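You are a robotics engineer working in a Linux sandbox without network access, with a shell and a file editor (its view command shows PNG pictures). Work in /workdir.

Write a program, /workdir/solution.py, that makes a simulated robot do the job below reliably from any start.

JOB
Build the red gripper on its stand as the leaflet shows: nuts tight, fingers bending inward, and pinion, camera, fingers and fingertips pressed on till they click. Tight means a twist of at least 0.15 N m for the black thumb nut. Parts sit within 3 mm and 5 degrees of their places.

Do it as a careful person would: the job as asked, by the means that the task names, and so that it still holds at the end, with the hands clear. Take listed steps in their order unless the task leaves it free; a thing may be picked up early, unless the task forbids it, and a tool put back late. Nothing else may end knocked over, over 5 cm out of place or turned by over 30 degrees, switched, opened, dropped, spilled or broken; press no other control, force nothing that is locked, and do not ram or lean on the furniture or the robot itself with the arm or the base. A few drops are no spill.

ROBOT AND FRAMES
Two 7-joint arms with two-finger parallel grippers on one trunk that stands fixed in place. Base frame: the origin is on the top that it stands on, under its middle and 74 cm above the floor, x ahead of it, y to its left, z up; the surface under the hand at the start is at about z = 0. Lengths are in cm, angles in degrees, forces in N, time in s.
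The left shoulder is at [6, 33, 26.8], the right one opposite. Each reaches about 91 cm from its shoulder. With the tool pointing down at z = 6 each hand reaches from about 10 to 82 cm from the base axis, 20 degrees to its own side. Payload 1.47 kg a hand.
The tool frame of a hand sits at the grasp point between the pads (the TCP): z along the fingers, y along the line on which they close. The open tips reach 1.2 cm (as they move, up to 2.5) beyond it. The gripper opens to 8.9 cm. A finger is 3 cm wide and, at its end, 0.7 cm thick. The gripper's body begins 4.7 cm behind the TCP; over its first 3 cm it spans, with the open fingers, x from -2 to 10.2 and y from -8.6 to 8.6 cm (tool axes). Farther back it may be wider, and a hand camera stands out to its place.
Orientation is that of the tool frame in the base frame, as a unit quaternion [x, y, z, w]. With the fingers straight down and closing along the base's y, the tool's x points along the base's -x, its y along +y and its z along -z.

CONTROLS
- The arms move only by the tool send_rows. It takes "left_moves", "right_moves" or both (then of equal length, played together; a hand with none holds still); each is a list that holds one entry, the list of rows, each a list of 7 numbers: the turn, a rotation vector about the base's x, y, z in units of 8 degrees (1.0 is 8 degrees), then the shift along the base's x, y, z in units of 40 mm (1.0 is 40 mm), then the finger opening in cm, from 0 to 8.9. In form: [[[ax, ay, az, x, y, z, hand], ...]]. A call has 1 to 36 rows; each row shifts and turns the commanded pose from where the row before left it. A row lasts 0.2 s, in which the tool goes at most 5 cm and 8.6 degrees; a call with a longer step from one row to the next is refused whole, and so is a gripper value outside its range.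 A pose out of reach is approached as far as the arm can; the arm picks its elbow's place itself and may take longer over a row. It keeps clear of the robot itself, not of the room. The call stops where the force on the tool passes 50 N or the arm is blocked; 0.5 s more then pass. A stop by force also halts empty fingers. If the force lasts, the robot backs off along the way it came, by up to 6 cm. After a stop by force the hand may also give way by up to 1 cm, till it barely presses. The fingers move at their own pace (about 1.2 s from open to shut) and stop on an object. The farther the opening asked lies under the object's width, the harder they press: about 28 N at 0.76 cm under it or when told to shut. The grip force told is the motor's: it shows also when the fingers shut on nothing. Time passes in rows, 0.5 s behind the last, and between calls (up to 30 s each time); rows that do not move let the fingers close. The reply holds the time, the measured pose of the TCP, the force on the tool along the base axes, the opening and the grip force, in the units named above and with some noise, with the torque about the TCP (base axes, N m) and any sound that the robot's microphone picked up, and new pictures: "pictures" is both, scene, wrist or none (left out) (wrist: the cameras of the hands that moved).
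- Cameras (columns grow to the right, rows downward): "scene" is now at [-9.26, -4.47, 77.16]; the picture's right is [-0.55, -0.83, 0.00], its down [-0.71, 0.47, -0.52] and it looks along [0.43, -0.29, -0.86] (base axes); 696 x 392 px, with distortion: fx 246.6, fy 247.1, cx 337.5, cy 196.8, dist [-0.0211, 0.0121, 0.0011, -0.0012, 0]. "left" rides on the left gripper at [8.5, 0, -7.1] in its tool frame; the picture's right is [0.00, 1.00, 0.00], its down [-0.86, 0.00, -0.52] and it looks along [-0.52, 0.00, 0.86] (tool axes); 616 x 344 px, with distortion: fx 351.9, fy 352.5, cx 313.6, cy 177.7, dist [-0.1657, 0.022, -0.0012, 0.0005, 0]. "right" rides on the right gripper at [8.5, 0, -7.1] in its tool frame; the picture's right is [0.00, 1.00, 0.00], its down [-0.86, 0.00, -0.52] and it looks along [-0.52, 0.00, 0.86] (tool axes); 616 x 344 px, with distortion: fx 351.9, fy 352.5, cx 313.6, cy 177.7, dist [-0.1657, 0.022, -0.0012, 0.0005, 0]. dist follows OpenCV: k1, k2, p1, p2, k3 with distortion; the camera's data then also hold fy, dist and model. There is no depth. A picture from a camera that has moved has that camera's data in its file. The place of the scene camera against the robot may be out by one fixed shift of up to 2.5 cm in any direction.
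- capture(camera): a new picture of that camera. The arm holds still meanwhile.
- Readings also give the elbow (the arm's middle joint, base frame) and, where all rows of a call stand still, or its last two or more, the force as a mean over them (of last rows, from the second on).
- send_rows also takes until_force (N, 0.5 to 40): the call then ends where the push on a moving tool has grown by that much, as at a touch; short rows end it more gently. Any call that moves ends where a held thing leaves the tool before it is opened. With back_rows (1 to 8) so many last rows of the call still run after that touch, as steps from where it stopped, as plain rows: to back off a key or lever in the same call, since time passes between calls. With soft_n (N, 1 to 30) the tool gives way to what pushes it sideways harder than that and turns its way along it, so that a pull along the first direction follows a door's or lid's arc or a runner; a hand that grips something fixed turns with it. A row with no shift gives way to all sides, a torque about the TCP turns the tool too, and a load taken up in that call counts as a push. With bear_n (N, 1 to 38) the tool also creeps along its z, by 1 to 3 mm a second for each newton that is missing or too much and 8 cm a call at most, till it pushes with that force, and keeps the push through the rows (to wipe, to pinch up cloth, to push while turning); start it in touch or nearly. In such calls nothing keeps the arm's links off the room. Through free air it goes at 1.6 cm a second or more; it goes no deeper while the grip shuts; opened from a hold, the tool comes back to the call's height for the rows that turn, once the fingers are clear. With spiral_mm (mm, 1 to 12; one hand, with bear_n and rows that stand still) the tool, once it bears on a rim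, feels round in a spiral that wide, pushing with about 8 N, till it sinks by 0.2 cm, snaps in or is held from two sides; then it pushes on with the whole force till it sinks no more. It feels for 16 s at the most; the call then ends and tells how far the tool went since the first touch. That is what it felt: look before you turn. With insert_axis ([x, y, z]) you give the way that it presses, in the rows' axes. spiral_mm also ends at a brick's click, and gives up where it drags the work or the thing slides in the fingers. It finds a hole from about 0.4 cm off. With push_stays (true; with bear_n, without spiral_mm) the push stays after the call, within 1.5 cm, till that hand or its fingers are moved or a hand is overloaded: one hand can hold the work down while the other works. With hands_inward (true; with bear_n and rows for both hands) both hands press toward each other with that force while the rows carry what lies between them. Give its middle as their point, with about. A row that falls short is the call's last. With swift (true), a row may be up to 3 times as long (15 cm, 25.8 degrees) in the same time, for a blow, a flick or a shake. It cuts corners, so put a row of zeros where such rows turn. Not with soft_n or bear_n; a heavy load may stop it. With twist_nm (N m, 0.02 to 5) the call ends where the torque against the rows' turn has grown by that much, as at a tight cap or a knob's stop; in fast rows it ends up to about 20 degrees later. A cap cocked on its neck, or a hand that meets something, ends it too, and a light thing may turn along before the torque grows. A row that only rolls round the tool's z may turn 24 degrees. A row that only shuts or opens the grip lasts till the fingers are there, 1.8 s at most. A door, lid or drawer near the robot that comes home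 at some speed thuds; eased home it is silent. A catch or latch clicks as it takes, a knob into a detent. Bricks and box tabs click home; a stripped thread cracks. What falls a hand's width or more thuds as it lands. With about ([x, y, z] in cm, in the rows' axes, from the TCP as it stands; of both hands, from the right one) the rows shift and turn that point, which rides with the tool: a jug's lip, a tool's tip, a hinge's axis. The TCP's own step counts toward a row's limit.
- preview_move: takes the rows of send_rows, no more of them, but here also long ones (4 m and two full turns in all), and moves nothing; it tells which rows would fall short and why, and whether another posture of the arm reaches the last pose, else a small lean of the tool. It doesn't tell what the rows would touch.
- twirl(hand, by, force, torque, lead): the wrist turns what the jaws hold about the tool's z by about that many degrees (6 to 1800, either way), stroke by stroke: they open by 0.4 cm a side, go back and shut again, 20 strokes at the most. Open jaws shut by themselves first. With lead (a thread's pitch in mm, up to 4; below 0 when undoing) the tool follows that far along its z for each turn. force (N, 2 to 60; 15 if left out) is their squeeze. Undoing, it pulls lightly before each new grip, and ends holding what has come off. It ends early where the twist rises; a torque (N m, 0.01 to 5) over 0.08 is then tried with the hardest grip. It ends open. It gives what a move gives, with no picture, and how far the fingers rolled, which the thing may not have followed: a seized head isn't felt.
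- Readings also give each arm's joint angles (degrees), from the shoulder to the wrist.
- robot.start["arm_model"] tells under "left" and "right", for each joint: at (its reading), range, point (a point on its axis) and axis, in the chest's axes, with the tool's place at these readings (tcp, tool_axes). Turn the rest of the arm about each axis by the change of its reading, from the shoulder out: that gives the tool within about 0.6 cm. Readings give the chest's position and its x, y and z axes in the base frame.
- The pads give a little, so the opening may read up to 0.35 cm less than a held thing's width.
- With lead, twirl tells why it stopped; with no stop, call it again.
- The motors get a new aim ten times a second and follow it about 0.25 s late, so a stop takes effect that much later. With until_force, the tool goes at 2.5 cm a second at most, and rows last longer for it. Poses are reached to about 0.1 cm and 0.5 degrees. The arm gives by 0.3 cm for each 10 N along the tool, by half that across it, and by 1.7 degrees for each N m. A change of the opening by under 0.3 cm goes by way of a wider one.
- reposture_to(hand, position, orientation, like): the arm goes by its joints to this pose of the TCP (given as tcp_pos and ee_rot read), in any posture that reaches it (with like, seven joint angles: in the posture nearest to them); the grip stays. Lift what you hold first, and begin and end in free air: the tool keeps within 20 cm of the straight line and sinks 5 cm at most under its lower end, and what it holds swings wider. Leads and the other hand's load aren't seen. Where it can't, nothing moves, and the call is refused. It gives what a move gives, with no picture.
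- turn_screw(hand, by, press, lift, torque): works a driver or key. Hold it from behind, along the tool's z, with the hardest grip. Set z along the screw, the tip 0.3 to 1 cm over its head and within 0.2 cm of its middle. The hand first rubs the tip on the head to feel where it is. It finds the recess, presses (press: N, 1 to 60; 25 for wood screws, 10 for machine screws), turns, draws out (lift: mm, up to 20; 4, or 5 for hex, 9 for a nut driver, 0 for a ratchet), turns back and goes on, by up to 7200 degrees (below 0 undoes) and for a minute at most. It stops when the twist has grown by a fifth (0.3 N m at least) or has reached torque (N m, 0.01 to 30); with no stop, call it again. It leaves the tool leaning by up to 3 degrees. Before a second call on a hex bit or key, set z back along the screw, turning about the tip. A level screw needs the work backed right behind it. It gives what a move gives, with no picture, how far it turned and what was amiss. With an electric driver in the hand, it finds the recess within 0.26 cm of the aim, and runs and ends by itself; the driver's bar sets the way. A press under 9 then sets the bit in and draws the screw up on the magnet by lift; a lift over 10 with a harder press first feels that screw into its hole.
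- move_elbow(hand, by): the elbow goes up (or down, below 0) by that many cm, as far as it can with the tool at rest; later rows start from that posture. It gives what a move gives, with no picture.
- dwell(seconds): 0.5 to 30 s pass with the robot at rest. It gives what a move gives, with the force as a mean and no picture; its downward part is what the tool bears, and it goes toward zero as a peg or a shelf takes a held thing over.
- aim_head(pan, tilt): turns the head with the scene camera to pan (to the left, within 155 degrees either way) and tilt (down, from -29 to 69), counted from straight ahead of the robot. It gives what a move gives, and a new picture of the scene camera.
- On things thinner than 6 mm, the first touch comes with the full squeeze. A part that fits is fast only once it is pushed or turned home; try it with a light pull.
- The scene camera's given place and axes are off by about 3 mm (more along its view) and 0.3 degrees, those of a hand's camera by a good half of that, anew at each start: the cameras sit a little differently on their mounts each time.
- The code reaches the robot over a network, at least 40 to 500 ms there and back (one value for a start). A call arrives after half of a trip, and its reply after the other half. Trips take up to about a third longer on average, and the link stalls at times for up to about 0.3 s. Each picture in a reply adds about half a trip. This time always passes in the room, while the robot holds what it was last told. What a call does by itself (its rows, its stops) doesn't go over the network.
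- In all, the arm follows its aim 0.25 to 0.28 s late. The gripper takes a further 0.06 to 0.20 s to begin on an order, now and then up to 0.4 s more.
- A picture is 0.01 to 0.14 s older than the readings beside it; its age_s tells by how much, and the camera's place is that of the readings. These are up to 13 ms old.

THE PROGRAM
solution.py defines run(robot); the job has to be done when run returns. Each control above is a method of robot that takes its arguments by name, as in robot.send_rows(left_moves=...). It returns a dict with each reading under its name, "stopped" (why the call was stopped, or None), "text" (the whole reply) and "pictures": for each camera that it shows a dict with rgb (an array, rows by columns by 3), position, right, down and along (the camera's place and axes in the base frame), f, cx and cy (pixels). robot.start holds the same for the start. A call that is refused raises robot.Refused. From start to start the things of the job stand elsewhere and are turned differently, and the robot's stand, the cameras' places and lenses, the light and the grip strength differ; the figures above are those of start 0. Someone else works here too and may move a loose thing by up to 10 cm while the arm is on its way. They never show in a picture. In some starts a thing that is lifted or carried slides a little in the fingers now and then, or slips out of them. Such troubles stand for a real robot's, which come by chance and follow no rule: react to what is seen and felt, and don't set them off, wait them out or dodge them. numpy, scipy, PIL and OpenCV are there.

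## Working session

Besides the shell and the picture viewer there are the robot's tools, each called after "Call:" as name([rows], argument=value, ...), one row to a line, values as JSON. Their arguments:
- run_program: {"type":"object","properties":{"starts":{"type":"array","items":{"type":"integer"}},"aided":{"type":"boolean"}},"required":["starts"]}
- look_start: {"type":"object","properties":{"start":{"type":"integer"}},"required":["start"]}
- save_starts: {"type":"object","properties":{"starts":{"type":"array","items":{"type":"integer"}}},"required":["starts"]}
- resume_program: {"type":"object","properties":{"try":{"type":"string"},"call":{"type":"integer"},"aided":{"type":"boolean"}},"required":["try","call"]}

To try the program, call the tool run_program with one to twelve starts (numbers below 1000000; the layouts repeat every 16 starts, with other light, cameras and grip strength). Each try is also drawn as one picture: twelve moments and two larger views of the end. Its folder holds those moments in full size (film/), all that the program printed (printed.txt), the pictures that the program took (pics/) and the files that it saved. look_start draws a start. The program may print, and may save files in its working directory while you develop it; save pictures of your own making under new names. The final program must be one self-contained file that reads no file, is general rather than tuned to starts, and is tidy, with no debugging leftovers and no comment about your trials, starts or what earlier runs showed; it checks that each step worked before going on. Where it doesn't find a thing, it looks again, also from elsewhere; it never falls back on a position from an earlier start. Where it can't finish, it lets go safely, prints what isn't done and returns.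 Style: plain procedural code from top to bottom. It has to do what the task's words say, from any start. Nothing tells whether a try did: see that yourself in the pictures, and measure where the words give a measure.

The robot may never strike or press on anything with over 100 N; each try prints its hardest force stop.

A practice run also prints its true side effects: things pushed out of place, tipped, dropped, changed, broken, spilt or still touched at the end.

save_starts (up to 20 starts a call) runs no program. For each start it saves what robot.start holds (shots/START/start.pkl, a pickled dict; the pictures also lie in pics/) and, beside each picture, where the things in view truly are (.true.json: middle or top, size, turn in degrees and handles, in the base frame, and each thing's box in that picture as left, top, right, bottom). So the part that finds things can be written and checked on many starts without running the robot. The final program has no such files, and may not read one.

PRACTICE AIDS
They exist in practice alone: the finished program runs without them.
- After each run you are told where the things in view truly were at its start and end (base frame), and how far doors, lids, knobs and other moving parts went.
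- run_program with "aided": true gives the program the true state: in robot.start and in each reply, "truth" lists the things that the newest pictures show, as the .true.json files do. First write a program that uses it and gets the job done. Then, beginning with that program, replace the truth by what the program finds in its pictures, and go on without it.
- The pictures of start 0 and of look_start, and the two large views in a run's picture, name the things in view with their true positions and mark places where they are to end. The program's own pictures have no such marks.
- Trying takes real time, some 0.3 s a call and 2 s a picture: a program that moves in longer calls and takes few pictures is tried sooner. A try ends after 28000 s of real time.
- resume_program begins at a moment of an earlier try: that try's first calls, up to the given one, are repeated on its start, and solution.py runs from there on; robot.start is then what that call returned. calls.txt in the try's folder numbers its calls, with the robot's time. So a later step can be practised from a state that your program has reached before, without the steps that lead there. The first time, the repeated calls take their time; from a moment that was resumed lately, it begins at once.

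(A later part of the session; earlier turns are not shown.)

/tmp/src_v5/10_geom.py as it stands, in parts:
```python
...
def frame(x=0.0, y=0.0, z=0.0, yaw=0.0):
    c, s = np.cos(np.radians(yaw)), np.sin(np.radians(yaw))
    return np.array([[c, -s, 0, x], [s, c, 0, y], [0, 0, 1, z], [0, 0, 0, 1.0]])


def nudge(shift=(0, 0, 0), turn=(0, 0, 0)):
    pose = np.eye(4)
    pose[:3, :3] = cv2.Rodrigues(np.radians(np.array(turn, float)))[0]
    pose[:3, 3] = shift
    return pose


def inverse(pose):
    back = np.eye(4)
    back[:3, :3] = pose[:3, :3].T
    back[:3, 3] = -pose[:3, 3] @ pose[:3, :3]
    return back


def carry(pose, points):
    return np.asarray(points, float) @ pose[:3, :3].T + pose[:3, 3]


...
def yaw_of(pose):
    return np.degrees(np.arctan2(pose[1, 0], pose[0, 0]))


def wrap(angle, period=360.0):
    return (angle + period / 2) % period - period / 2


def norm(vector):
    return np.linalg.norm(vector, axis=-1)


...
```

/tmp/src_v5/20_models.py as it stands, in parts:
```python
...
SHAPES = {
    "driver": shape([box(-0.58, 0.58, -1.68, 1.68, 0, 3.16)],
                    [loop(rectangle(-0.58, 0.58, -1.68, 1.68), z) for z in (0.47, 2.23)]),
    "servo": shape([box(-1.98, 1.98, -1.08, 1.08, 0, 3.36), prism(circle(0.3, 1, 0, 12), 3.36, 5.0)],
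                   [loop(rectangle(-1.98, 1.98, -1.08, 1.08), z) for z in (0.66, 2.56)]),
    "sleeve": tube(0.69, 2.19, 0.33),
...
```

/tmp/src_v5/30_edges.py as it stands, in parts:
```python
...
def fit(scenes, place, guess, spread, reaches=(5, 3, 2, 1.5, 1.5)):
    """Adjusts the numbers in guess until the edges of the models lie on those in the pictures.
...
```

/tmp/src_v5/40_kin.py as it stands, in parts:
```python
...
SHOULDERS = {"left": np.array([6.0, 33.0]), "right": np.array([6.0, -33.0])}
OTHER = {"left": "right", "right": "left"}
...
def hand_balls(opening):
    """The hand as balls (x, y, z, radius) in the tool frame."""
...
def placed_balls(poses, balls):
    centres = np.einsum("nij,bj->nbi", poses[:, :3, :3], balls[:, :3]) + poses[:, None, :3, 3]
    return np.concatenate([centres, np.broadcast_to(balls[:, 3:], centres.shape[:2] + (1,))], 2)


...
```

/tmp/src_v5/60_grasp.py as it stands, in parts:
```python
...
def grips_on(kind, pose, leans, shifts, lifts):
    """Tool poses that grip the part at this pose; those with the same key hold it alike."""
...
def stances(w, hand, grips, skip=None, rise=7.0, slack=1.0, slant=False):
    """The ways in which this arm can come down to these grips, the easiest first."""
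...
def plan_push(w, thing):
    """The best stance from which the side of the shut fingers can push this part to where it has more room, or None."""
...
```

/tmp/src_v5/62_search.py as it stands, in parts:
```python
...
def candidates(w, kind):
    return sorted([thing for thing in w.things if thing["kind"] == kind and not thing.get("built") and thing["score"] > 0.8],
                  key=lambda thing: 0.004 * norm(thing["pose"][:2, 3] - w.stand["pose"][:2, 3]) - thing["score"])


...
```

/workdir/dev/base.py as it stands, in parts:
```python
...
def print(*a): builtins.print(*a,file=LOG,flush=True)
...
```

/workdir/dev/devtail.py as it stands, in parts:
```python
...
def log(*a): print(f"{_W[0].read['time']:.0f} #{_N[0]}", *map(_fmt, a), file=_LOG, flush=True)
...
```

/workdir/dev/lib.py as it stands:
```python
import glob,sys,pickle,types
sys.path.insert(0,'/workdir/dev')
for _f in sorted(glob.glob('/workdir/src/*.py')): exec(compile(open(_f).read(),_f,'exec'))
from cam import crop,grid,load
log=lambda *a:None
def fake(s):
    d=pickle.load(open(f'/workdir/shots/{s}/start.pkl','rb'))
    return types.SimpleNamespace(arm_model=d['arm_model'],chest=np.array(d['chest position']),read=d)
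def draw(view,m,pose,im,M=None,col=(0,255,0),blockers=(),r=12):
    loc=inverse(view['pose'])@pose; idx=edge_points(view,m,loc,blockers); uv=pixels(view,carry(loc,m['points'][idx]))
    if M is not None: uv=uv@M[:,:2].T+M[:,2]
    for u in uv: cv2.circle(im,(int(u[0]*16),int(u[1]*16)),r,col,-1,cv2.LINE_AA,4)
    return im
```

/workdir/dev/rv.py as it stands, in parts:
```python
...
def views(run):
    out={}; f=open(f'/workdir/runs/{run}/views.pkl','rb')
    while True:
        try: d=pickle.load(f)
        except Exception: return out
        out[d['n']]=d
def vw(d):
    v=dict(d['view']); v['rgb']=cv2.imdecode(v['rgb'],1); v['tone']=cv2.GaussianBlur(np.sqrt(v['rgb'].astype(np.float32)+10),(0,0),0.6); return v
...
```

```bash
cd /workdir && cat dev/sv.py; cat > dev/t40.py <<'EOF'
exec(open('/workdir/dev/sv.py').read())
import glob,re
import matplotlib; matplotlib.use('Agg'); import matplotlib.pyplot as plt
rows=[]
for f in glob.glob('/workdir/runs/0[12]*/texts.txt'):
    prev={}
    for l in open(f):
        for h in OTHER:
            g=lambda k: np.array(eval(re.search(h+'_'+k+r': (\[[^\]]*\]|[-\d.]+)',l).group(1)))
            try: p,q,o=g('tcp_pos'),g('ee_rot'),g('gripper_width')
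            except Exception: continue
            if h in prev and norm(prev[h]-p)<0.03: continue
            prev[h]=p
            pose=np.eye(4); pose[:3,:3]=Rotation.from_quat(q).as_matrix(); pose[:3,3]=p
            b=placed_balls(pose[None],hand_balls(float(o)))[0]
            for side,sh in SHOULDERS.items():
                d=norm(b[:,:2]-sh)-b[:,3]; d[b[:,2]>28]=99
                k=d.argmin()
                if d[k]<8.2:
                    st='body' if 'would meet' in l else 'line' if "row's line" in l else 'ok'
                    rows.append((f.split('/')[3],l.split()[0],l.split()[1],h,side,d[k],b[k,2],np.degrees(np.arctan2(*(b[k,:2]-sh)[::-1])),b[k,3],st))
for r in sorted(rows,key=lambda r:r[5]):
    if r[5]<7.5: print(*r[:5],*np.round(r[5:9],2),r[9])
EOF
python3 dev/t40.py | awk '{k=$1" "$4" "$5" "$10" "int($7/1.0)" "int($8/15); if(!(k in s)){s[k]=1; print}}' | head -70
```

```text
exec(open('/workdir/dev/lib.py').read())
def survey_data(s):
    p=[x for x in glob.glob(f'/workdir/runs/0[01][09]_start{s}') if x.split('/')[-1][:3] in('009','010')][0]
    d=pickle.load(open(p+'/views.pkl','rb'))
    for v in d['views']+d['overviews']: v['tone']=cv2.GaussianBlur(np.sqrt(v['rgb'].astype(np.float32)+10),(0,0),0.6)
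    w=fake(s); w.bench,w.bounds,w.overviews=d['bench'],d['bounds'],d['overviews']; w.things=[]; w.held=None
    w.fixed=[obstacle(x) for x in trunk_solids()]+[obstacle(box(-300,300,w.bounds[1,1]-2,400,-10,300),w.bench)]
    return w,d['views']
import json,time
np.set_printoptions(precision=2,suppress=True,linewidth=200)
def prepared(s):
    w,vs=survey_data(s); w.stripe=999; w.robot=types.SimpleNamespace(start=w.read)
    for v in w.overviews: v['arms']=np.vstack([np.vstack([arm_balls(w,h,joints(w,h))[1][0],[[*carry(tool(w,h),[2,0,-7]),11],[*SHOULDERS[h],27,9]]]) for h in OTHER])
    sh=shades(w.overviews[-1]['rgb'],1.5).reshape(-1,3); w.bench_shade={None:np.median(sh[sh[:,1]>np.percentile(sh[:,1],85)],0)}
    learn_bench(w,vs); n=len(w.fixed); w.dbg=[]; find_leaflets(w,vs); w.stand=find_stand(w,vs); print(s,len(w.fixed)-n,w.stand[:2,3],round(yaw_of(w.stand),1),w.dbg)
    w.stand=add_thing(w,dict(kind='stand',pose=w.stand,built=True)); w.hints=[]; w.tipped=set(); w.shunned=[]
    return w,vs
NAMES={'servo motor':'servo','motor driver':'driver','spacer sleeve':'sleeve','guide deck':'deck','slotted cover':'cover','toothed slider':'slider','black thumb nut':'nut','brass pinion':'pinion','gripper finger':'finger','rubber fingertip':'fingertip'}
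def truth(s):
    out={}
    for f in glob.glob(f'/workdir/shots/{s}/pics/*.true.json'):
        for t in json.load(open(f))['things']:
            if t['name'] in NAMES: out[tuple(t['centre'])]=(NAMES[t['name']],np.array(t['centre']),t['yaw'])
    return list(out.values())Traceback (most recent call last):
  File "/workdir/dev/t40.py", line 3, in <module>
    import matplotlib; matplotlib.use('Agg'); import matplotlib.pyplot as plt
    ^^^^^^^^^^^^^^^^^
ModuleNotFoundError: No module named 'matplotlib'
```

```bash
cd /workdir && sed -i '/matplotlib/d' dev/t40.py && python3 dev/t40.py | awk '{k=$1" "$4" "$5" "$10" "int($7/1.0)" "int($8/15); if(!(k in s)){s[k]=1; print}}' | head -70
```

```text
018_start11 14 send_rows right left 5.76 21.37 -59.87 2.2 ok
018_start11 36 send_rows right left 5.85 21.4 -84.7 2.2 ok
018_start11 7 reposture_to right left 5.92 19.97 -60.22 2.2 ok
019_start11 20 send_rows right right 6.21 2.1 -76.13 0.32 ok
018_start11 11 send_rows right left 6.36 19.23 -59.34 2.0 ok
018_start11 33 send_rows right left 6.44 19.27 -84.93 2.0 ok
018_start11 45 send_rows right left 6.86 9.39 -97.54 0.32 ok
022_start25 195 send_rows left right 6.87 1.89 101.44 0.32 ok
022_start27 203 send_rows right left 6.93 1.2 -79.05 0.32 ok
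018_start11 5 send_rows right left 7.08 18.48 -60.33 2.0 ok
019_start11 6 send_rows right right 7.09 2.03 -70.3 0.32 ok
018_start11 39 send_rows right left 7.18 8.19 -97.25 0.32 ok
020_start11 59 send_rows right left 7.2 1.8 -58.75 0.32 ok
020_start11 51 send_rows right left 7.2 1.89 -60.07 0.32 ok
022_start22 477 send_rows right right 7.32 4.14 -68.84 0.32 body
022_start22 518 send_rows right right 7.34 3.83 -67.36 0.32 body
018_start11 21 send_rows right left 7.43 22.02 -59.11 2.2 ok
```

```bash
cd /workdir && cat > dev/t41.py <<'EOF'
exec(open('/workdir/dev/sv.py').read())
import glob,re
rows=[]
for f in glob.glob('/workdir/runs/0[12]*/texts.txt'):
    prev={}
    for l in open(f):
        for h in OTHER:
            g=lambda k: np.array(eval(re.search(h+'_'+k+r': (\[[^\]]*\]|[-\d.]+)',l).group(1)))
            try: p,q,o,a=g('tcp_pos'),g('ee_rot'),g('gripper_width'),g('joint angles')
            except Exception: continue
            if h in prev and norm(prev[h]-p)<0.03: continue
            prev[h]=p
            pose=np.eye(4); pose[:3,:3]=Rotation.from_quat(q).as_matrix(); pose[:3,3]=p
            sh=SHOULDERS[h]; out=[]
            for oo in (float(o),8.9):
                b=placed_balls(pose[None],hand_balls(oo))[0]
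                d=norm(b[:,:2]-sh)-b[:,3]; d[b[:,2]>28]=99; k=d.argmin(); out+=[d[k],b[k,2]]
            st='body' if 'would meet' in l else 'line' if "row's line" in l else 'ok'
            if norm(p[:2]-sh)<14 and p[2]<14 or st=='body': rows.append((f.split('/')[3],l.split()[0],l.split()[1][:4],h,st,np.array([norm(p[:2]-sh),p[2],np.degrees(np.arctan2(*(p[:2]-sh)[::-1])),o]),np.array(out),pose[:3,2],a.round()))
seen=set()
for r in sorted(rows,key=lambda r:r[5][0]):
    k=(r[0],r[4],round(r[5][0]),round(r[5][1]/2),round(r[7][2],1))
    if k not in seen: seen.add(k); print(*r)
EOF
python3 dev/t41.py | head -50
```

```text
019_start11 20 send right ok [  8.52   3.37 -90.34   2.61] [ 6.21  2.1   7.38 13.26] [-0.    0.5  -0.87] [-87. -26.  -4. 179.  -2.  57.   2.]
019_start11 10 send right ok [  9.7    3.25 -57.64   2.61] [7.11 2.58 9.11 3.48] [-0.37  0.6  -0.71] [-55.  -3.  -3. 165.   0.  63.   0.]
021_start11 116 send left ok [  9.91   2.4  -91.79   0.  ] [7.54 1.12 5.42 5.14] [-0.24  0.66 -0.71] [ 67.  -0.  11. 165.   7.  60. -88.]
019_start11 15 send right ok [10.03  3.36  0.06  2.61] [ 7.69  2.1   8.9  13.25] [-0.5  -0.   -0.87] [  0. -22.   0. 176.   0.  56.   0.]
022_start22 454 send right body [ 10.21   5.83 -66.57   2.05] [7.33 4.55 6.98 5.68] [ 0.06  0.49 -0.87] [-47. -40. -46. 176. -20.  67.  32.]
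022_start22 440 send right body [ 10.56   4.2  -67.32   2.05] [7.37 4.1  7.46 4.8 ] [ 0.1   0.84 -0.53] [-139.   15.   49.  155.   -1.   72. -167.]
022_start16 297 send right ok [ 10.67   3.77 -64.59   3.8 ] [ 8.46  2.56  9.54 13.66] [-0.21  0.46 -0.87] [-67. -22.   2. 175.   1.  57.  -1.]
022_start27 222 send left body [ 11.42   4.02 -25.62   2.8 ] [8.55 6.03 6.16 4.61] [-0.62 -0.57 -0.53] [ -60.    8.   40.  162.   18.   67. -170.]
022_start16 325 send right ok [  11.61    3.78 -107.9     3.78] [ 9.27  2.57 10.48 13.67] [ 0.18  0.47 -0.87] [-105.  -19.   -5.  173.   -1.   56.    2.]
022_start30 274 send right ok [ 11.76   3.79 -10.38   1.92] [ 9.22  2.51 10.54  3.64] [-0.48  0.13 -0.87] [-12. -19.  -1. 173.   1.  56.   2.]
022_start17 262 send left ok [ 11.95   3.63 -55.37   3.8 ] [9.17 2.43 9.92 3.49] [-0.37  0.33 -0.87] [ 48. -19.   1. 173.   5.  56.   4.]
022_start22 435 send right ok [ 12.35  10.18 -72.52   2.05] [ 9.49  8.9   9.39 10.04] [ 0.06  0.5  -0.87] [-46. -45. -44. 169. -17.  77.  33.]
022_start22 462 send right ok [ 12.51   9.49 -72.32   2.05] [9.66 8.21 9.56 9.33] [ 0.06  0.5  -0.87] [-44. -43. -45. 169. -18.  75.  33.]
022_start19 403 send right ok [12.57  3.38 85.02  3.22] [10.17  2.13 11.43 13.27] [-0.02 -0.5  -0.87] [ 85. -16.   2. 171.  -0.  55.  -1.]
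022_start30 227 send left ok [12.7   4.01 77.87  3.  ] [9.61 2.76 7.98 3.85] [ 0.3  -0.4  -0.87] [-98. -23.  -2. 175.  16.  56.  16.]
022_start22 446 send right ok [ 12.78  11.62 -73.31   2.05] [ 9.92 10.34  9.85 11.48] [ 0.06  0.5  -0.87] [-45. -46. -42. 167. -16.  80.  34.]
022_start24 462 send left ok [12.86  3.23 -7.37  3.88] [10.33  2.03 11.35  3.06] [-0.5   0.   -0.87] [  4. -15.   0. 171.   3.  54.   2.]
016_start13 315 send right ok [12.89  3.81 53.99  3.77] [ 9.93  2.6  10.36  3.65] [-0.41 -0.29 -0.87] [ 46. -17.  -0. 171.   6.  56.   6.]
022_start25 420 send right ok [ 13.34   3.24 -18.58   2.83] [8.1  6.49 7.38 7.26] [ 0.14  0.69 -0.71] [ -60.   -9.   -2.  172.   32.   58. -167.]
022_start27 213 repo left ok [ 13.62   8.28 -55.56   2.67] [10.51  7.63  8.81  8.54] [ 0.2   0.68 -0.71] [ 82. -13.   1. 162. -17.  74. 168.]
022_start16 294 repo right ok [ 13.64  10.   -66.35   3.8 ] [11.14  8.79 12.18  9.83] [-0.15  0.48 -0.87] [-70. -29.   1. 166.   2.  73.   2.]
022_start27 221 send left ok [13.78  6.98 -6.75  2.8 ] [10.55  6.88  9.12  7.57] [-0.62 -0.57 -0.53] [ -62.    6.   39.  154.   14.   77. -169.]
021_start11 97 repo left ok [ 13.78   7.6  -75.42   0.8 ] [11.35  6.58  9.42 10.36] [-0.24  0.67 -0.7 ] [ 70.  -5.   3. 156.   2.  75. -89.]
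022_start16 145 send right ok [ 13.9    3.06 -74.82   1.39] [ 8.99 14.06  8.99 14.06] [ 0. -0. -1.] [-10. -15. -50. 168. 151. -25. -99.]
019_start11 14 send right ok [13.91  3.35 -0.08  2.61] [11.52  2.09 12.79 13.24] [-0.5  -0.   -0.86] [ -0. -13.   0. 169.   0.  54.   0.]
022_start16 143 send right ok [ 13.91   9.99 -74.84   3.57] [ 8.99 20.99  8.99 20.99] [ 0. -0. -1.] [-18. -34. -38. 165. 151. -46. -96.]
022_start27 223 send left ok [13.93  7.97 -6.39  2.8 ] [10.69  7.87  9.29  8.56] [-0.62 -0.57 -0.53] [ -61.    4.   38.  153.   15.   80. -170.]
020_start11 46 send right body [57.78  4.95 84.53  2.52] [46.57  8.31 46.57  8.31] [-0.23  0.37 -0.9 ] [ 77.  27.   6. 118.  44.  20. 100.]
```

```bash
cd /workdir && cat > dev/t42.py <<'EOF'
exec(open('/workdir/dev/sv.py').read())
import glob,re
w=fake(6)
rows=[]
for f in glob.glob('/workdir/runs/0[12]*/texts.txt'):
    prev={}
    for l in open(f):
        for h in OTHER:
            g=lambda k: np.array(eval(re.search(h+'_'+k+r': (\[[^\]]*\]|[-\d.]+)',l).group(1)))
            try: p,q,o,a=g('tcp_pos'),g('ee_rot'),g('gripper_width'),g('joint angles')
            except Exception: continue
            if h in prev and norm(prev[h]-p)<0.03: continue
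            prev[h]=p
            pose=np.eye(4); pose[:3,:3]=Rotation.from_quat(q).as_matrix(); pose[:3,3]=p
            sh=SHOULDERS[h]
            st='body' if 'would meet' in l else 'line' if "row's line" in l else 'ok'
            pts=np.array([[0,0,0],[0,0,-4.7],[0,0,-8],[0,0,-14],[9.4,0,-8.3],[-4.2,0,-10],[0,0,2.5]])
            c=carry(pose,pts); side=1 if h=='right' else -1
            r=norm(c[:,:2]-sh); be=wrap(side*np.degrees(np.arctan2(*(c[:,:2]-sh).T[::-1]))-a[0])
            if (r.min()<12.5 and p[2]<20) or st=='body': rows.append((f.split('/')[3],l.split()[0],h[0],st,r,c[:,2],be,a.round()))
seen=set()
for r in sorted(rows,key=lambda r:r[4][0]):
    k=(r[0],r[3],round(r[4][0]/2),round(r[5][0]/3),round(r[7][2]/20))
    if k not in seen and (abs(r[7][2])>12 or r[4][0]<11): seen.add(k); print(*r[:4],' '.join(f'({a:.1f},{b:.0f},{c:.0f})' for a,b,c in zip(*r[4:7])),r[7].astype(int))
EOF
python3 dev/t42.py | head -50; grep -h "would meet" runs/020_start11/texts.txt runs/022_start27/texts.txt | sed -E 's/chest[^|]*\|//g; s/head pan[^|]*//; s/(left|right)_(wrist_force|torque|grasp_force|elbow)[^|]*\|//g' | cut -c1-700
```

```text
019_start11 20 r ok (8.5,3,-3) (10.9,7,-3) (12.5,10,-3) (15.5,15,-3) (20.8,6,-3) (9.9,14,-3) (7.3,1,-3) [-87 -26  -4 179  -2  57   2]
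019_start11 6 r ok (9.4,3,-1) (11.7,7,-1) (13.4,10,-1) (16.4,15,-1) (21.7,6,-1) (10.7,14,-1) (8.2,1,-1) [-57 -24  -2 177  -1  56   1]
021_start11 116 l ok (9.9,2,24) (13.1,6,19) (15.3,8,16) (19.5,12,13) (20.0,8,44) (16.3,9,1) (8.3,1,29) [ 67   0  11 165   7  60 -88]
022_start22 454 r body (10.2,6,-20) (12.3,10,-25) (13.8,13,-28) (16.6,18,-32) (21.7,8,-36) (11.4,17,-23) (9.2,4,-16) [-47 -40 -46 176 -20  67  32]
021_start11 115 l ok (10.3,2,-15) (13.4,6,-9) (15.6,8,-6) (19.7,12,-2) (15.8,8,29) (18.6,9,-17) (8.8,1,-20) [ 58   0   1 165  -9  60 -94]
022_start22 440 r body (10.6,4,71) (14.2,7,63) (16.8,8,60) (21.7,12,56) (12.4,17,67) (20.6,6,57) (8.8,3,78) [-139   15   49  155   -1   72 -167]
022_start16 297 r ok (10.7,4,2) (13.0,8,2) (14.7,11,2) (17.7,16,2) (23.0,6,2) (12.0,15,2) (9.4,2,2) [-67 -22   2 175   1  57  -1]
022_start27 222 l body (11.4,4,85) (13.4,7,69) (15.3,8,61) (19.3,11,50) (12.3,16,76) (18.3,6,52) (10.8,3,96) [ -60    8   40  162   18   67 -170]
022_start22 435 r ok (12.4,10,-27) (14.5,14,-31) (16.1,17,-33) (18.9,22,-36) (24.1,13,-39) (13.6,21,-29) (11.2,8,-24) [-46 -45 -44 169 -17  77  33]
022_start22 446 r ok (12.8,12,-28) (15.0,16,-32) (16.5,19,-34) (19.4,24,-36) (24.5,14,-40) (14.0,22,-30) (11.6,9,-26) [-45 -46 -42 167 -16  80  34]
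022_start22 464 r ok (13.0,11,-29) (15.2,15,-33) (16.7,18,-35) (19.6,23,-37) (24.7,14,-40) (14.2,22,-31) (11.9,9,-27) [-44 -45 -44 167 -17  79  34]
022_start27 221 l ok (13.8,7,69) (16.6,9,58) (18.9,11,53) (23.3,14,46) (15.2,19,63) (22.3,9,47) (12.5,6,76) [ -62    6   39  154   14   77 -169]
022_start16 145 r ok (13.9,3,-64) (13.9,8,-64) (13.9,11,-64) (13.9,17,-64) (22.0,11,-80) (11.0,13,-50) (13.9,1,-64) [-10 -15 -50 168 151 -25 -99]
022_start16 143 r ok (13.9,10,-57) (13.9,15,-57) (13.9,18,-57) (13.9,24,-57) (22.0,18,-73) (11.0,20,-43) (13.9,7,-57) [-18 -34 -38 165 151 -46 -96]
022_start16 144 r ok (14.0,3,-65) (14.0,8,-65) (14.0,11,-65) (14.0,17,-65) (22.1,11,-81) (11.1,13,-51) (14.0,1,-65) [-10 -15 -51 168 151 -25 -99]
016_start10 77 l ok (14.3,11,-53) (14.3,16,-53) (14.3,19,-53) (14.3,25,-53) (21.1,20,-74) (12.3,21,-37) (14.3,9,-53) [ 54 -34 -35 163 154 -48 -86]
016_start10 74 l ok (14.3,4,-60) (14.3,9,-60) (14.3,12,-60) (14.3,18,-60) (21.2,13,-81) (12.3,14,-44) (14.3,2,-60) [ 62 -17 -47 167 152 -28 -86]
016_start2 272 l ok (14.7,11,-52) (14.7,15,-52) (14.6,19,-52) (14.6,25,-52) (23.8,19,-58) (10.7,21,-45) (14.7,8,-52) [  39  -31  -36  163  155  -46 -125]
016_start2 274 l ok (14.7,4,-60) (14.7,8,-60) (14.7,12,-60) (14.7,18,-60) (23.9,12,-67) (10.8,14,-53) (14.7,1,-60) [  48  -14  -49  165  156  -26 -128]
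022_start20 152 l ok (14.9,9,-47) (14.9,14,-47) (14.9,17,-47) (15.0,23,-47) (22.8,18,-31) (12.1,19,-60) (14.9,7,-47) [-58 -26 -34 162 158 -42 171]
022_start20 153 l ok (14.9,2,-56) (14.9,7,-56) (14.9,10,-56) (14.9,16,-56) (22.8,11,-40) (12.1,12,-69) (14.9,-0,-56) [-49  -7 -49 164 165 -21 159]
022_start17 153 l ok (14.9,10,-54) (14.9,15,-54) (14.9,18,-54) (14.9,24,-54) (22.8,18,-70) (12.2,20,-40) (14.9,7,-54) [  28  -29  -38  163  154  -44 -100]
016_start1 156 l ok (15.0,3,-61) (15.0,8,-61) (14.9,11,-62) (14.9,17,-62) (23.4,11,-74) (11.6,13,-50) (15.0,1,-61) [  35  -11  -51  165  158  -24 -116]
016_start1 159 l ok (15.0,10,-51) (15.0,15,-51) (15.0,18,-51) (14.9,24,-51) (23.4,18,-64) (11.6,20,-40) (15.0,8,-51) [  25  -29  -37  163  156  -44 -111]
011_start1 69 l ok (15.0,11,52) (15.0,16,52) (15.0,19,52) (15.0,25,52) (24.4,19,54) (10.9,21,49) (15.0,8,52) [ -63  -30   36  162 -156  -46  137]
022_start17 150 l ok (15.0,3,-65) (15.0,8,-65) (15.0,11,-65) (15.0,17,-65) (22.9,11,-81) (12.2,13,-52) (15.0,0,-65) [  39  -12  -54  165  156  -24 -105]
016_start1 154 l ok (15.1,10,-51) (15.1,15,-51) (15.1,18,-51) (15.1,24,-51) (23.4,18,-65) (11.9,20,-39) (15.1,8,-51) [  24  -28  -36  162  156  -44 -108]
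014_start1 52 l ok (15.2,5,-80) (15.2,10,-80) (15.2,13,-80) (15.1,19,-80) (24.5,13,-77) (11.0,15,-84) (15.2,2,-80) [  70  -31  -60  168  133  -38 -124]
012_start1 50 l ok (15.2,11,51) (15.2,16,51) (15.2,19,51) (15.1,25,51) (24.5,19,55) (11.0,21,48) (15.2,9,51) [ -62  -30   36  162 -156  -46  134]
012_start1 52 l ok (15.2,4,60) (15.2,9,60) (15.2,12,60) (15.2,18,60) (24.6,12,63) (11.1,14,57) (15.2,2,60) [ -70  -14   49  164 -156  -27  139]
016_start1 50 l ok (15.2,4,-80) (15.2,9,-80) (15.2,12,-80) (15.2,18,-80) (24.6,13,-76) (11.1,14,-83) (15.2,2,-80) [  69  -28  -60  168  135  -36 -127]
022_start20 150 l ok (15.3,10,-46) (15.3,15,-46) (15.3,18,-46) (15.2,24,-46) (23.2,19,-31) (12.4,20,-59) (15.4,8,-46) [-58 -26 -34 162 159 -43 171]
012_start12 126 l ok (15.6,10,46) (15.6,15,46) (15.6,18,46) (15.6,24,46) (11.9,18,83) (18.6,20,36) (15.6,8,46) [ -71  -25   34  161 -160  -42   20]
012_start12 128 l ok (15.7,3,54) (15.7,8,54) (15.7,11,54) (15.7,17,54) (12.1,11,91) (18.7,13,44) (15.7,1,54) [ -79   -8   48  162 -166  -23   31]
022_start19 322 r ok (16.4,13,-48) (16.4,18,-48) (16.4,21,-48) (16.4,27,-48) (11.2,21,-82) (19.8,23,-40) (16.5,11,-48) [ 43 -29 -34 157 159 -49  -9]
022_start19 319 r ok (16.5,4,-57) (16.5,9,-57) (16.5,12,-57) (16.4,18,-57) (11.2,12,-90) (19.8,14,-49) (16.5,2,-57) [ 51  -9 -49 161 164 -26 -19]
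016_start13 339 r ok (20.2,12,28) (20.2,17,28) (20.2,20,28) (20.1,26,29) (10.8,20,30) (24.3,22,28) (20.2,9,28) [-32 -61  34 175  33  65 157]
022_start19 364 r ok (20.2,12,31) (20.2,16,31) (20.2,20,31) (20.2,26,31) (11.0,20,38) (24.4,22,30) (20.2,9,31) [-34 -62  38 174  36  66 161]
022_start22 378 r ok (20.2,12,30) (20.3,16,30) (20.3,20,30) (20.3,26,30) (10.9,20,32) (24.5,22,30) (20.2,9,31) [-34 -60  36 174  34  66 156]
016_start13 344 r ok (20.3,16,32) (20.3,21,33) (20.3,24,33) (20.3,30,33) (11.0,25,35) (24.5,26,32) (20.3,14,32) [-36 -65  31 168  29  75 156]
46 send_rows {'until_force': 5} time: 97.1 | left_tcp_pos: [-1.95, 78.17, 36.01] | left_ee_rot: [0.643, 0.766, 0.001, 0.0] |   left_gripper_width: 8.88 |  left_joint angles: [-93.9, -3.6, -5.9, 99.3, -0.3, 84.3, 0.3] |  right_tcp_pos: [11.51, 24.52, 4.95] | right_ee_rot: [0.853, -0.471, -0.196, -0.109] |   right_gripper_width: 2.52 |  right_joint angles: [77.4, 27.2, 6.0, 118.5, 44.5, 19.5, 99.5] |  right hand out of reach, approached as far as the arm can: row 16 (row 16: the arm would meet the robot's body; short by 0.5 cm and 0.0 degrees) | right joints allow a turn about the tool's z of: [10.0, 0.0] |   
222 send_rows {'until_force': 5} time: 470.0 | left_tcp_pos: [16.3, 28.06, 4.02] | left_ee_rot: [-0.318, 0.815, -0.175, -0.451] |   left_gripper_width: 2.8 |  left_joint angles: [-59.5, 8.3, 40.1, 161.7, 17.5, 67.3, -169.7] |  left hand out of reach, approached as far as the arm can: row 13 (row 13: the arm would meet the robot's body; short by 0.5 cm and 0.0 degrees) | right_tcp_pos: [-1.86, -78.29, 36.01] | right_ee_rot: [-0.643, 0.766, -0.001, -0.001] |   right_gripper_width: 0.01 |  right_joint angles: [-96.5, -3.5, -3.2, 99.2, -0.2, 84.1, 0.2] |  left joints allow a turn about the tool's z of: [0.0, 0.0] |   
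```

```bash
cd /workdir && cat dev/lib.py; sed -n 30,80p dev/devtail.py; cat > dev/t43.py <<'EOF'
exec(open('/workdir/dev/sv.py').read())
import zlib
def cp(path):
    w,steps,n,_=pickle.loads(zlib.decompress(open('/workdir/runs/'+path,'rb').read())); return w,steps
if __name__=='__main__' and len(sys.argv)==1:
    w,steps=cp('022_start22/cp18_431.pkl'); step=steps[18]
    for t in candidates(w,'fingertip'): print(t['pose'][:3,3],yaw_of(t['pose']),t['score'],t['sharpness'])
    t=candidates(w,'fingertip')[0]; t['pose'][:2,3]=[10.27,-40.63]
    g=grips_on('fingertip',t['pose'],(0,15,-15,30,-30,-38,45,58),(0,.45,-.45,.9,-.9),(0,.7))
    for h in OTHER:
        st=stances(w,h,g,t,slack=.6,slant=True); print(h,len(st))
        for p in st[:12]: print('   ',p['key'],p['angles'].round(),round(p['room'],2),round(p['cost'],1))
    t0=time.time(); p=plan_push(w,t); print(p and (p['hand'],p['angles'],p['shove'],p['pose'][:3,2],p['room']),time.time()-t0)
EOF
python3 dev/t43.py
```

```text
import glob,sys,pickle,types
sys.path.insert(0,'/workdir/dev')
for _f in sorted(glob.glob('/workdir/src/*.py')): exec(compile(open(_f).read(),_f,'exec'))
from cam import crop,grid,load
log=lambda *a:None
def fake(s):
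    d=pickle.load(open(f'/workdir/shots/{s}/start.pkl','rb'))
    return types.SimpleNamespace(arm_model=d['arm_model'],chest=np.array(d['chest position']),read=d)
def draw(view,m,pose,im,M=None,col=(0,255,0),blockers=(),r=12):
    loc=inverse(view['pose'])@pose; idx=edge_points(view,m,loc,blockers); uv=pixels(view,carry(loc,m['points'][idx]))
    if M is not None: uv=uv@M[:,:2].T+M[:,2]
    for u in uv: cv2.circle(im,(int(u[0]*16),int(u[1]*16)),r,col,-1,cv2.LINE_AA,4)
    return im
    w.robot, w.read, w.overviews = robot, read, over
    log('=== STEP', number, steps[number]['kind'], 'cpu', time.process_time())
    if number >= STOP_AT: raise SystemExit
_run = run
def run(robot):
    try:
        if RESUME:
            w, steps, _N[0], _ = pickle.loads(zlib.decompress(base64.b64decode(RESUME))); w.robot = robot; w.read.update(robot.start); _W[0] = w
            for s in steps: s['costs'] = {}
            build(w, steps); stand_back(w, steps); report(steps)
        else: _run(robot)
    except SystemExit: pass
    except Exception: log(traceback.format_exc()); print(traceback.format_exc()[-600:])
    log('END')
[ 10.23 -40.57   0.  ] -5.560109114003668 1.2022015096705323 13.176397068705748
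[ 36.13 -31.81   0.  ] 92.91209705811278 1.0186190293086528 17.948797442581057
[24.06 26.8   0.  ] 110.95136522186272 0.9453701307131337 7.292375685696498
[24.15 19.72  0.  ] 110.3851226567691 0.9101132146294364 7.591241474222833
left 0
right 8
    (0, 0, -38, 0.9, 0) [-82. -12.   0. 172.  10.  59.   6.] 0.26 12.5
    (0, 0, -38, 0.9, 0.7) [-82. -15.   0. 171.   9.  61.   6.] 0.19 14.2
    (0, 0, -30, 0.9, 0) [-47. -31. -45. 178. -17.  57.  27.] 0.32 18.1
    (0, 0, -30, 0.9, 0.7) [-48. -34. -45. 178. -18.  60.  28.] 0.25 19.2
    (0, 0, 58, -0.9, 0) [-134.   18.   45.  155.   -3.   69. -166.] 0.42 22.4
    (0, 0, 58, -0.45, 0) [-134.   18.   45.  156.   -3.   69. -166.] 0.19 23.3
    (0, 0, 58, -0.9, 0.7) [-134.   16.   45.  156.   -1.   71. -167.] 0.35 24.2
    (0, 0, 58, -0.45, 0.7) [-134.   15.   45.  156.   -1.   70. -168.] 0.12 25.7
('right', array([-52.79,   0.56,   0.  , 163.64,   5.84,  60.69, -87.76]), array([-7.27, -4.2 ,  0.  ]), array([-0.35,  0.61, -0.71]), np.float64(1.2323297231888828)) 0.2840750217437744
```

```bash
cd /workdir && for s in 16 17 18 19 20 21 22 24 25 27 30 31; do f=runs/022_start$s/log.txt; echo "== $s notseen $(grep -c 'seen ()' $f) peer $(grep -c ' peer ' $f) refused $(grep -c REFUSED $f) noway $(grep -c 'no way [lr]' $f) setdown $(grep -c 'set down' $f) spirals $(grep -c spiral $f) pressed $(grep -c pressed $f)"; grep -B1 -A1 'seen ()' $f | cut -c1-130 | head -9; done
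```

```text
== 16 notseen 1 peer 0 refused 3 noway 0 setdown 3 spirals 6 pressed 0
1035 #318 fetch nut right [ 10.353 -42.198] 0.000 1.130 (0 0 -30 0 0) [-65 -22   0 175   0  57   0] False 18.601 1.394
1040 #322   seen ()
1040 #322 fetch nut right [  2.556 -43.645] 0.000 1.230 (0 0 -30 0 0) [-108  -19    0  173    0   56    0] False 17.658 2.904
== 17 notseen 1 peer 0 refused 12 noway 2 setdown 1 spirals 7 pressed 0
519 #265 fetch nut right [12.431 23.475] 0.000 1.243 (0 0 -15 0 0) [ 79  34   0 104  22  44  74] False 20.368 0.680
536 #272   seen ()
536 #272 fetch nut right [19.134  5.992] 0.000 1.123 (0 0 0 0 0) [ 71  11   0 141   0  28 102] True 8.113 1.635
== 18 notseen 0 peer 1 refused 20 noway 3 setdown 1 spirals 5 pressed 0
== 19 notseen 0 peer 0 refused 33 noway 7 setdown 2 spirals 4 pressed 0
== 20 notseen 0 peer 0 refused 7 noway 1 setdown 2 spirals 6 pressed 0
== 21 notseen 1 peer 0 refused 19 noway 4 setdown 0 spirals 2 pressed 0
332 #142 fetch sleeve left [21.952 26.065] 0.000 1.185 (0 0 -15 0 0) [ 19 -23   0 175   7  42  13] True 13.264 1.768
347 #147   seen ()
347 #147 fetch sleeve right [23.982 31.435] 0.000 1.205 (0 0 0 0 0) [ 74  53   0  71   0  56 101] True 11.053 2.280
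== 22 notseen 3 peer 3 refused 16 noway 2 setdown 1 spirals 4 pressed 0
132 #70 calibrate left 3 [-0.184  0.024 -0.409  0.079 -0.019  0.032  0.012 -0.109  0.097] 0.686 [ 29.287 -28.002   0.009]
139 #74   seen ()
146 #78   peer servo [ 15.597 -25.389   0.   ] True
146 #78 fetch servo left [ 15.466 -25.363] 0.000 0.970 (0 180 -15 0 0) [76 38  0 94 18 53 65] True 20.090 0.966
155 #82   seen ()
163 #86   peer servo [ 15.466 -25.363   0.   ] True
163 #86 fetch servo right [ 15.471 -25.382] 0.000 0.964 (0 180 -30 0 0) [ 21 -23   0 173  12  59  12] False 21.279 1.314
179 #93   seen ()
183 #96   peer servo [ 15.471 -25.382   0.   ] True
== 24 notseen 1 peer 0 refused 10 noway 2 setdown 3 spirals 10 pressed 0
205 #107 fetch sleeve right [41.046  9.968] 0.000 1.240 (0 0 0 0 0) [ 51  32   0 108   0  40  65] True 5.437 4.000
210 #111   seen ()
210 #111 fetch sleeve left [57.279 47.086] 0.000 1.350 (0 0 0 0 0) [-15  28   0 114   0  38  -9] True 5.766 2.476
== 25 notseen 0 peer 0 refused 5 noway 1 setdown 4 spirals 8 pressed 0
== 27 notseen 1 peer 2 refused 6 noway 2 setdown 4 spirals 2 pressed 0
608 #286 fetch slider left [23.941 49.89 ] 0.000 1.141 (0 180 0 0 0) [-43 -18   0 174   0  25 168] True 7.444 4.000
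613 #289   seen ()
618 #292   peer slider [23.941 49.89   0.   ] True
== 30 notseen 1 peer 0 refused 0 noway 0 setdown 2 spirals 3 pressed 0
434 #218 fetch slider left [17.166 45.081] 0.000 1.211 (0 0 15 0 0) [ 28  -6 -35 167 141 -28 -35] True 18.717 1.764
438 #221   seen ()
438 #221 fetch slider left [ 8.855 45.038] 0.000 1.131 (0 0 -30 0 0) [-100  -23    0  175   16   56   15] False 21.402 2.800
== 31 notseen 1 peer 0 refused 2 noway 4 setdown 1 spirals 12 pressed 0
330 #147 fetch sleeve left [61.124 43.109] 0.000 1.055 (0 0 0 0 0) [-10  33   0 107   0  41  71] True 8.706 2.724
331 #149   seen ()
331 #149 fetch sleeve left [58.52  36.601] 0.000 1.173 (0 0 -15 0 0) [ -6  24   0 123  28  26 102] True 9.375 1.411
```

```bash
cd /workdir && python3 - <<'EOF'
import re,glob,numpy as np,collections
D=collections.defaultdict(list)
for f in sorted(glob.glob('runs/022_*/log.txt')):
    first=False
    for l in open(f):
        if '  grip ' in l: first=True
        m=re.search(r'#(\d+)   load (\w+) \[([^\]]*)\] ([\d.]+)',l)
        if m:
            n=np.array(m.group(3).split(),float)
            if not first:
                D[m.group(2)].append((n[0],float(m.group(4))))
                if abs(n[0])>0.1 or float(m.group(4))<0.3: print(f.split('/')[1],m.group(1),m.group(2),n[0],m.group(4))
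            first=False
for k,v in D.items():
    v=np.array(v); print(k,len(v),v[:,0].mean().round(3),v[:,0].std().round(3),np.percentile(v[:,1],[0,10,50]).round(2))
EOF
```

```text
022_start16 153 sleeve 0.167 0.475
022_start16 155 sleeve 0.165 0.474
022_start16 344 nut 0.173 0.425
022_start16 346 nut 0.216 0.461
022_start30 115 sleeve 0.115 0.662
022_start30 117 sleeve 0.121 0.674
022_start31 253 cover -0.107 0.091
022_start31 255 cover 0.032 0.191
driver 24 0.002 0.03 [0.34 0.39 0.5 ]
servo 24 0.006 0.015 [0.48 0.49 0.57]
sleeve 96 0.0 0.032 [0.46 0.6  0.68]
deck 24 0.005 0.004 [0.48 0.51 0.56]
pinion 24 -0.004 0.014 [0.4  0.43 0.48]
slider 48 -0.007 0.013 [0.44 0.5  0.6 ]
cover 24 -0.003 0.023 [0.09 0.54 0.7 ]
nut 96 0.01 0.029 [0.42 0.51 0.57]
camera 24 0.001 0.01 [0.52 0.53 0.59]
finger 48 -0.002 0.032 [0.33 0.41 0.51]
fingertip 46 0.001 0.022 [0.44 0.49 0.57]
```

```bash
cd /workdir && awk "/STEP 10 /{p=1} /STEP 11 /{p=0} p" runs/022_start31/log.txt | cut -c1-170; cat dev/rz.py; python3 dev/rz.py 022_start31:247,250,253,255 1.0 1
```

```text
499 #242 === STEP 10 cover cpu 41.994
499 #242 fetch cover left [ 18.605 -25.16 ] 0.000 1.247 (0 0 0 -0.450 0) [78 39  0 97  0 44 96] True 14.999 0.496
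506 #245   seen (([ 18.711 -25.138] 0.904 0.810 0.000))
512 #247   down False [ 0.033  0.02  -0.065]
514 #248   grip 5.000 27.700 (0.000 -0.300 0.600)
514 #249   load cover [ 0.018 -0.013  0.    -0.     0.    -0.123] 0.620
516 #250 bring [29.031 15.852 14.628] [ 37 -24   0 163   0  41  82] 2.926 0.405
520 #253   stand [29.305 16.159  0.002] [ 0.025 -0.003  0.002  0.     0.    -0.002] 0.893
520 #253   load cover [-0.107  0.    -0.     0.     0.    -0.   ] 0.091
522 #255   stand [29.371 16.221  0.002] [-0.091  0.003  0.002  0.     0.     0.007] 0.579
522 #255   load cover [ 0.032  0.    -0.    -0.     0.     0.   ] 0.191
525 #256   sink 4 [0.017 0.1   1.983] (-0.800 0.900 2.000) (-0.030 -0.010 0.000) True 
544 #257   spiral [-0.103 -0.13  -0.167]  (left joints allow a turn about the tool's z of: [300.0, -140.0] the left tool went since the first touch: [-0.12, -0.08, -0.1])
547 #260   stand [29.29  16.152  0.009] [ 0.106 -0.008  0.009 -0.001 -0.    -0.027] 0.732
547 #260   built cover [ 0.02   0.017  0.    -0.579] 0.695
547 #260   fastened True True
# zoom on the stand with overlay of built things and the held part: rz.py run:n,n [half] [over]
exec(open('/workdir/dev/rv.py').read())
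ims=[]; half=float(sys.argv[-2]); over=int(sys.argv[-1])
for a in sys.argv[1:-2]:
    r,ns=a.split(':'); V=views(r)
    for n in map(int,ns.split(',')):
        n=min(V,key=lambda m:abs(m-n)); d=V[n]; v=vw(d); st=[p for k,p,b in d['things'] if k=='stand'][0]
        im=np.uint8(255*(v['rgb'][:,:,::-1]/255.)**.7); k=half; im=cv2.resize(im,None,fx=k,fy=k,interpolation=cv2.INTER_CUBIC); M=np.array([[k,0,(k-1)/2],[0,k,(k-1)/2]])
        if over:
            B=[(SHAPES[k_]['planes'],p) for k_,p,b in d['things'] if b]
            for k_,p,b in d['things']:
                if b: draw(v,SHAPES[k_],p,im,M,(0,255,0),[x for x in B if x[1] is not p],r=8)
            if d['held']: draw(v,SHAPES[d['held']['kind']],v['tool']@d['held']['in_hand'],im,M,(255,0,255),r=8)
        im=im[::-1,::-1].copy(); cv2.putText(im,f'{r} #{n}',(3,14),0,.5,(0,0,255),1); ims.append(im)
cv2.imwrite('/workdir/v/a.png',grid(ims,2))
```

View /workdir/v/a.png

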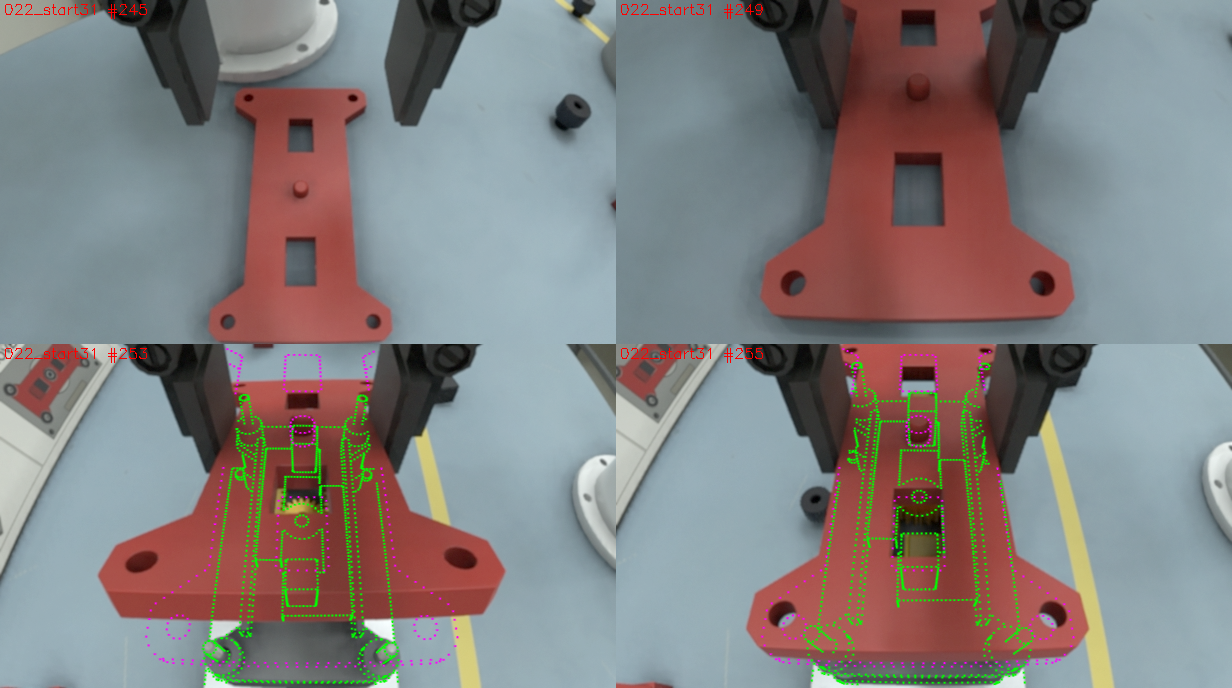

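```bash
cd /workdir && awk '$1>=246 && $1<=257' runs/022_start31/texts.txt | sed -E 's/right_[a-z_ ]*: [^|]*\|//g; s/chest[^|]*\|//g; s/head pan[^|]*//; s/left_//g' | cut -c1-420; cat dev/rv.py; cat > dev/t44.py <<'EOF'
exec(open('/workdir/dev/rv.py').read())
V=views('022_start31')
for n in (253,255):
    d=V[n]; v=vw(d); h=d['held']; m=SHAPES['cover']; pose=v['tool']@h['in_hand']
    res=[]
    for p0 in range(-30,31,5):
        placed=lambda q: v['tool']@frame(0,0,2.0)@nudge((q[0],0,q[1]),(0,q[2]+p0,0))@frame(0,0,-2.0)@h['in_hand']
        q,s=fit([(v,m,[])],lambda q,k: inverse(v['pose'])@placed(q),np.zeros(3),[.3,.3,5],(12,9,6,4,3,2,1.5,1.5))
        res.append((s,q+[0,0,p0]))
    print(n,sorted(res,key=lambda r:-r[0])[:3])
    print(h['in_hand'][:3,3])
EOF
python3 dev/t44.py
```

```text
246 send_rows {} time: 508.2 | tcp_pos: [18.04, -25.36, 9.37] | ee_rot: [0.989, 0.15, 0.001, -0.002] | wrist_force: [-0.1, 0.5, 0.2] | mean force: [-0.24, 0.21, -0.07] | torque: [-0.01, -0.01, 0.03] | gripper_width: 5.89 | grasp_force: 0.2 | joint angles: [78.0, 32.5, 0.5, 94.9, -0.5, 52.8, 96.0] | elbow: [10.06, 13.09, 48.56] |          left joints allow a turn about the tool's z of: [50.0, -90.0] |   
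247 send_rows {'until_force': 5} time: 512.3 | tcp_pos: [18.21, -25.33, 2.33] | ee_rot: [0.989, 0.15, 0.001, -0.002] | wrist_force: [-0.5, 1.1, 0.1] | torque: [-0.02, 0.0, -0.03] | gripper_width: 5.89 | grasp_force: 0.1 | joint angles: [77.8, 39.3, 0.5, 96.5, -0.7, 44.5, 96.0] | elbow: [10.67, 10.83, 46.06] |         left joints allow a turn about the tool's z of: [40.0, -80.0] |   
248 send_rows {} time: 513.9 | tcp_pos: [18.2, -25.33, 2.35] | ee_rot: [0.989, 0.15, 0.001, -0.002] | wrist_force: [0.0, -0.3, 0.6] | mean force: [-0.07, 0.09, 0.26] | torque: [-0.03, -0.05, -0.03] | gripper_width: 5.0 | grasp_force: 27.7 | joint angles: [77.8, 39.3, 0.6, 96.5, -0.7, 44.5, 95.9] | elbow: [10.67, 10.83, 46.06] |          left joints allow a turn about the tool's z of: [40.0, -80.0] |   
250 send_rows {} time: 516.5 | tcp_pos: [18.27, -25.29, 9.33] | ee_rot: [0.988, 0.151, 0.002, -0.002] | wrist_force: [1.1, 0.5, -1.2] | torque: [0.04, -0.02, 0.02] | gripper_width: 5.0 | grasp_force: 27.9 | joint angles: [77.7, 32.5, 0.7, 94.9, -0.8, 52.8, 96.1] | elbow: [10.06, 13.32, 48.7] |         left joints allow a turn about the tool's z of: [120.0, -100.0] |   
251 reposture_to {'hand': 'left'} time: 518.1 | tcp_pos: [15.6, -14.05, 21.92] | ee_rot: [1.0, 0.031, 0.002, 0.001] | wrist_force: [0.1, -0.2, -0.4] | torque: [0.0, 0.03, 0.0] | gripper_width: 5.0 | grasp_force: 28.0 | joint angles: [74.8, 2.4, 3.8, 115.6, -0.4, 61.8, 82.3] | elbow: [7.24, 26.77, 55.87] |           
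252 reposture_to {'hand': 'left'} time: 520.1 | tcp_pos: [28.97, 15.87, 14.74] | ee_rot: [0.922, 0.387, -0.003, 0.003] | wrist_force: [-0.8, -0.4, 4.1] | torque: [-0.26, 0.11, 0.03] | gripper_width: 5.0 | grasp_force: 28.0 | joint angles: [35.1, -31.1, 1.4, 159.5, 1.5, 51.5, 80.8] | elbow: [-2.71, 38.82, 54.44] |           
254 reposture_to {'hand': 'left'} time: 521.5 | tcp_pos: [29.09, 15.83, 12.8] | ee_rot: [0.922, 0.387, -0.005, 0.003] | wrist_force: [-0.1, 0.2, 4.8] | torque: [-0.25, 0.27, 0.02] | gripper_width: 5.0 | grasp_force: 27.4 | joint angles: [34.9, -28.2, 1.5, 161.1, 1.8, 47.1, 80.5] | elbow: [-1.45, 38.28, 54.95] |           
256 send_rows {'until_force': 4} time: 524.8 | tcp_pos: [28.99, 15.92, 11.91] | ee_rot: [0.922, 0.388, -0.002, 0.002] | wrist_force: [-0.8, 0.9, 2.0] | torque: [-0.03, -0.01, 0.0] | gripper_width: 5.0 | grasp_force: 28.0 | joint angles: [34.7, -27.1, 1.9, 162.0, 1.6, 45.1, 80.8] | elbow: [-1.21, 38.02, 55.32] |         left joints allow a turn about the tool's z of: [300.0, -140.0] |   | stopped in row 11 (left hand)
257 send_rows {'bear_n': 10, 'spiral_mm': 3, 'insert_axis': [0, 0, -1]} time: 543.6 | tcp_pos: [28.87, 15.69, 9.76] | ee_rot: [0.927, 0.376, -0.005, -0.004] | wrist_force: [-5.7, -2.7, 7.4] | mean force: [-0.21, 0.49, 6.32] | torque: [0.0, 0.0, 0.66] | gripper_width: 5.0 | grasp_force: 27.7 | joint angles: [32.1, -22.9, 5.3, 162.9, 3.7, 40.7, 78.5] | elbow: [0.21, 36.34, 56.03] |          left joints allow a turn abo
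exec(open('/workdir/dev/lib.py').read())
import zlib,time
np.set_printoptions(precision=3,suppress=True,linewidth=200)
def views(run):
    out={}; f=open(f'/workdir/runs/{run}/views.pkl','rb')
    while True:
        try: d=pickle.load(f)
        except Exception: return out
        out[d['n']]=d
def vw(d):
    v=dict(d['view']); v['rgb']=cv2.imdecode(v['rgb'],1); v['tone']=cv2.GaussianBlur(np.sqrt(v['rgb'].astype(np.float32)+10),(0,0),0.6); return v
def state(run,step):
    w,steps,n,_=pickle.loads(zlib.decompress(open(glob.glob(f'/workdir/runs/{run}/cp{step}_*.pkl')[0],'rb').read())); return w,steps
def zoom(v,P,half,size=300,gamma=.75):
    uv=project(v,np.array(P,float)); k=size/2/(half*v['focal'][0]/norm(v['pose'][:3,3]-P)); M=np.array([[-k,0,size/2+k*uv[0]],[0,-k,size/2+k*uv[1]]])
    return np.uint8(255*(cv2.warpAffine(v['rgb'][:,:,::-1],M,(size,size),flags=cv2.INTER_CUBIC)/255.)**gamma),M
def show(run,ns,cols=2,over=True):
    V=views(run); ims=[]
    for n in ns:
        d=V[n]; v=vw(d); im=v['rgb'][:,:,::-1].copy()
        if over:
            for k,p,b in d['things']:
                if not b: draw(v,SHAPES[k],p,im,r=6)
        im=im[::-1,::-1].copy(); cv2.putText(im,f'{run} #{n}',(3,14),0,.5,(0,0,255),1); ims.append(im)
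    return ims
if __name__=='__main__' and sys.argv[0].endswith('rv.py'):
    ims=[]
    for a in sys.argv[1:]:
        r,ns=a.split(':'); ims+=show(r,map(int,ns.split(',')))
    cv2.imwrite('/workdir/v/a.png',grid(ims,2))
253 [(np.float64(0.4447353806274884), array([ 0.027,  0.073, 24.483])), (np.float64(0.23488341762109313), array([ 0.116,  0.305, 20.825])), (np.float64(0.1808256322946871), array([-0.032, -0.135, 28.916]))]
[ 0.431 -0.012  2.393]
255 [(np.float64(0.6593120398917077), array([0.005, 0.014, 7.746])), (np.float64(0.6587868682575744), array([0.005, 0.015, 7.758])), (np.float64(0.29260588006632493), array([-0.174,  0.314, -4.939]))]
[ 0.431 -0.012  2.393]
```

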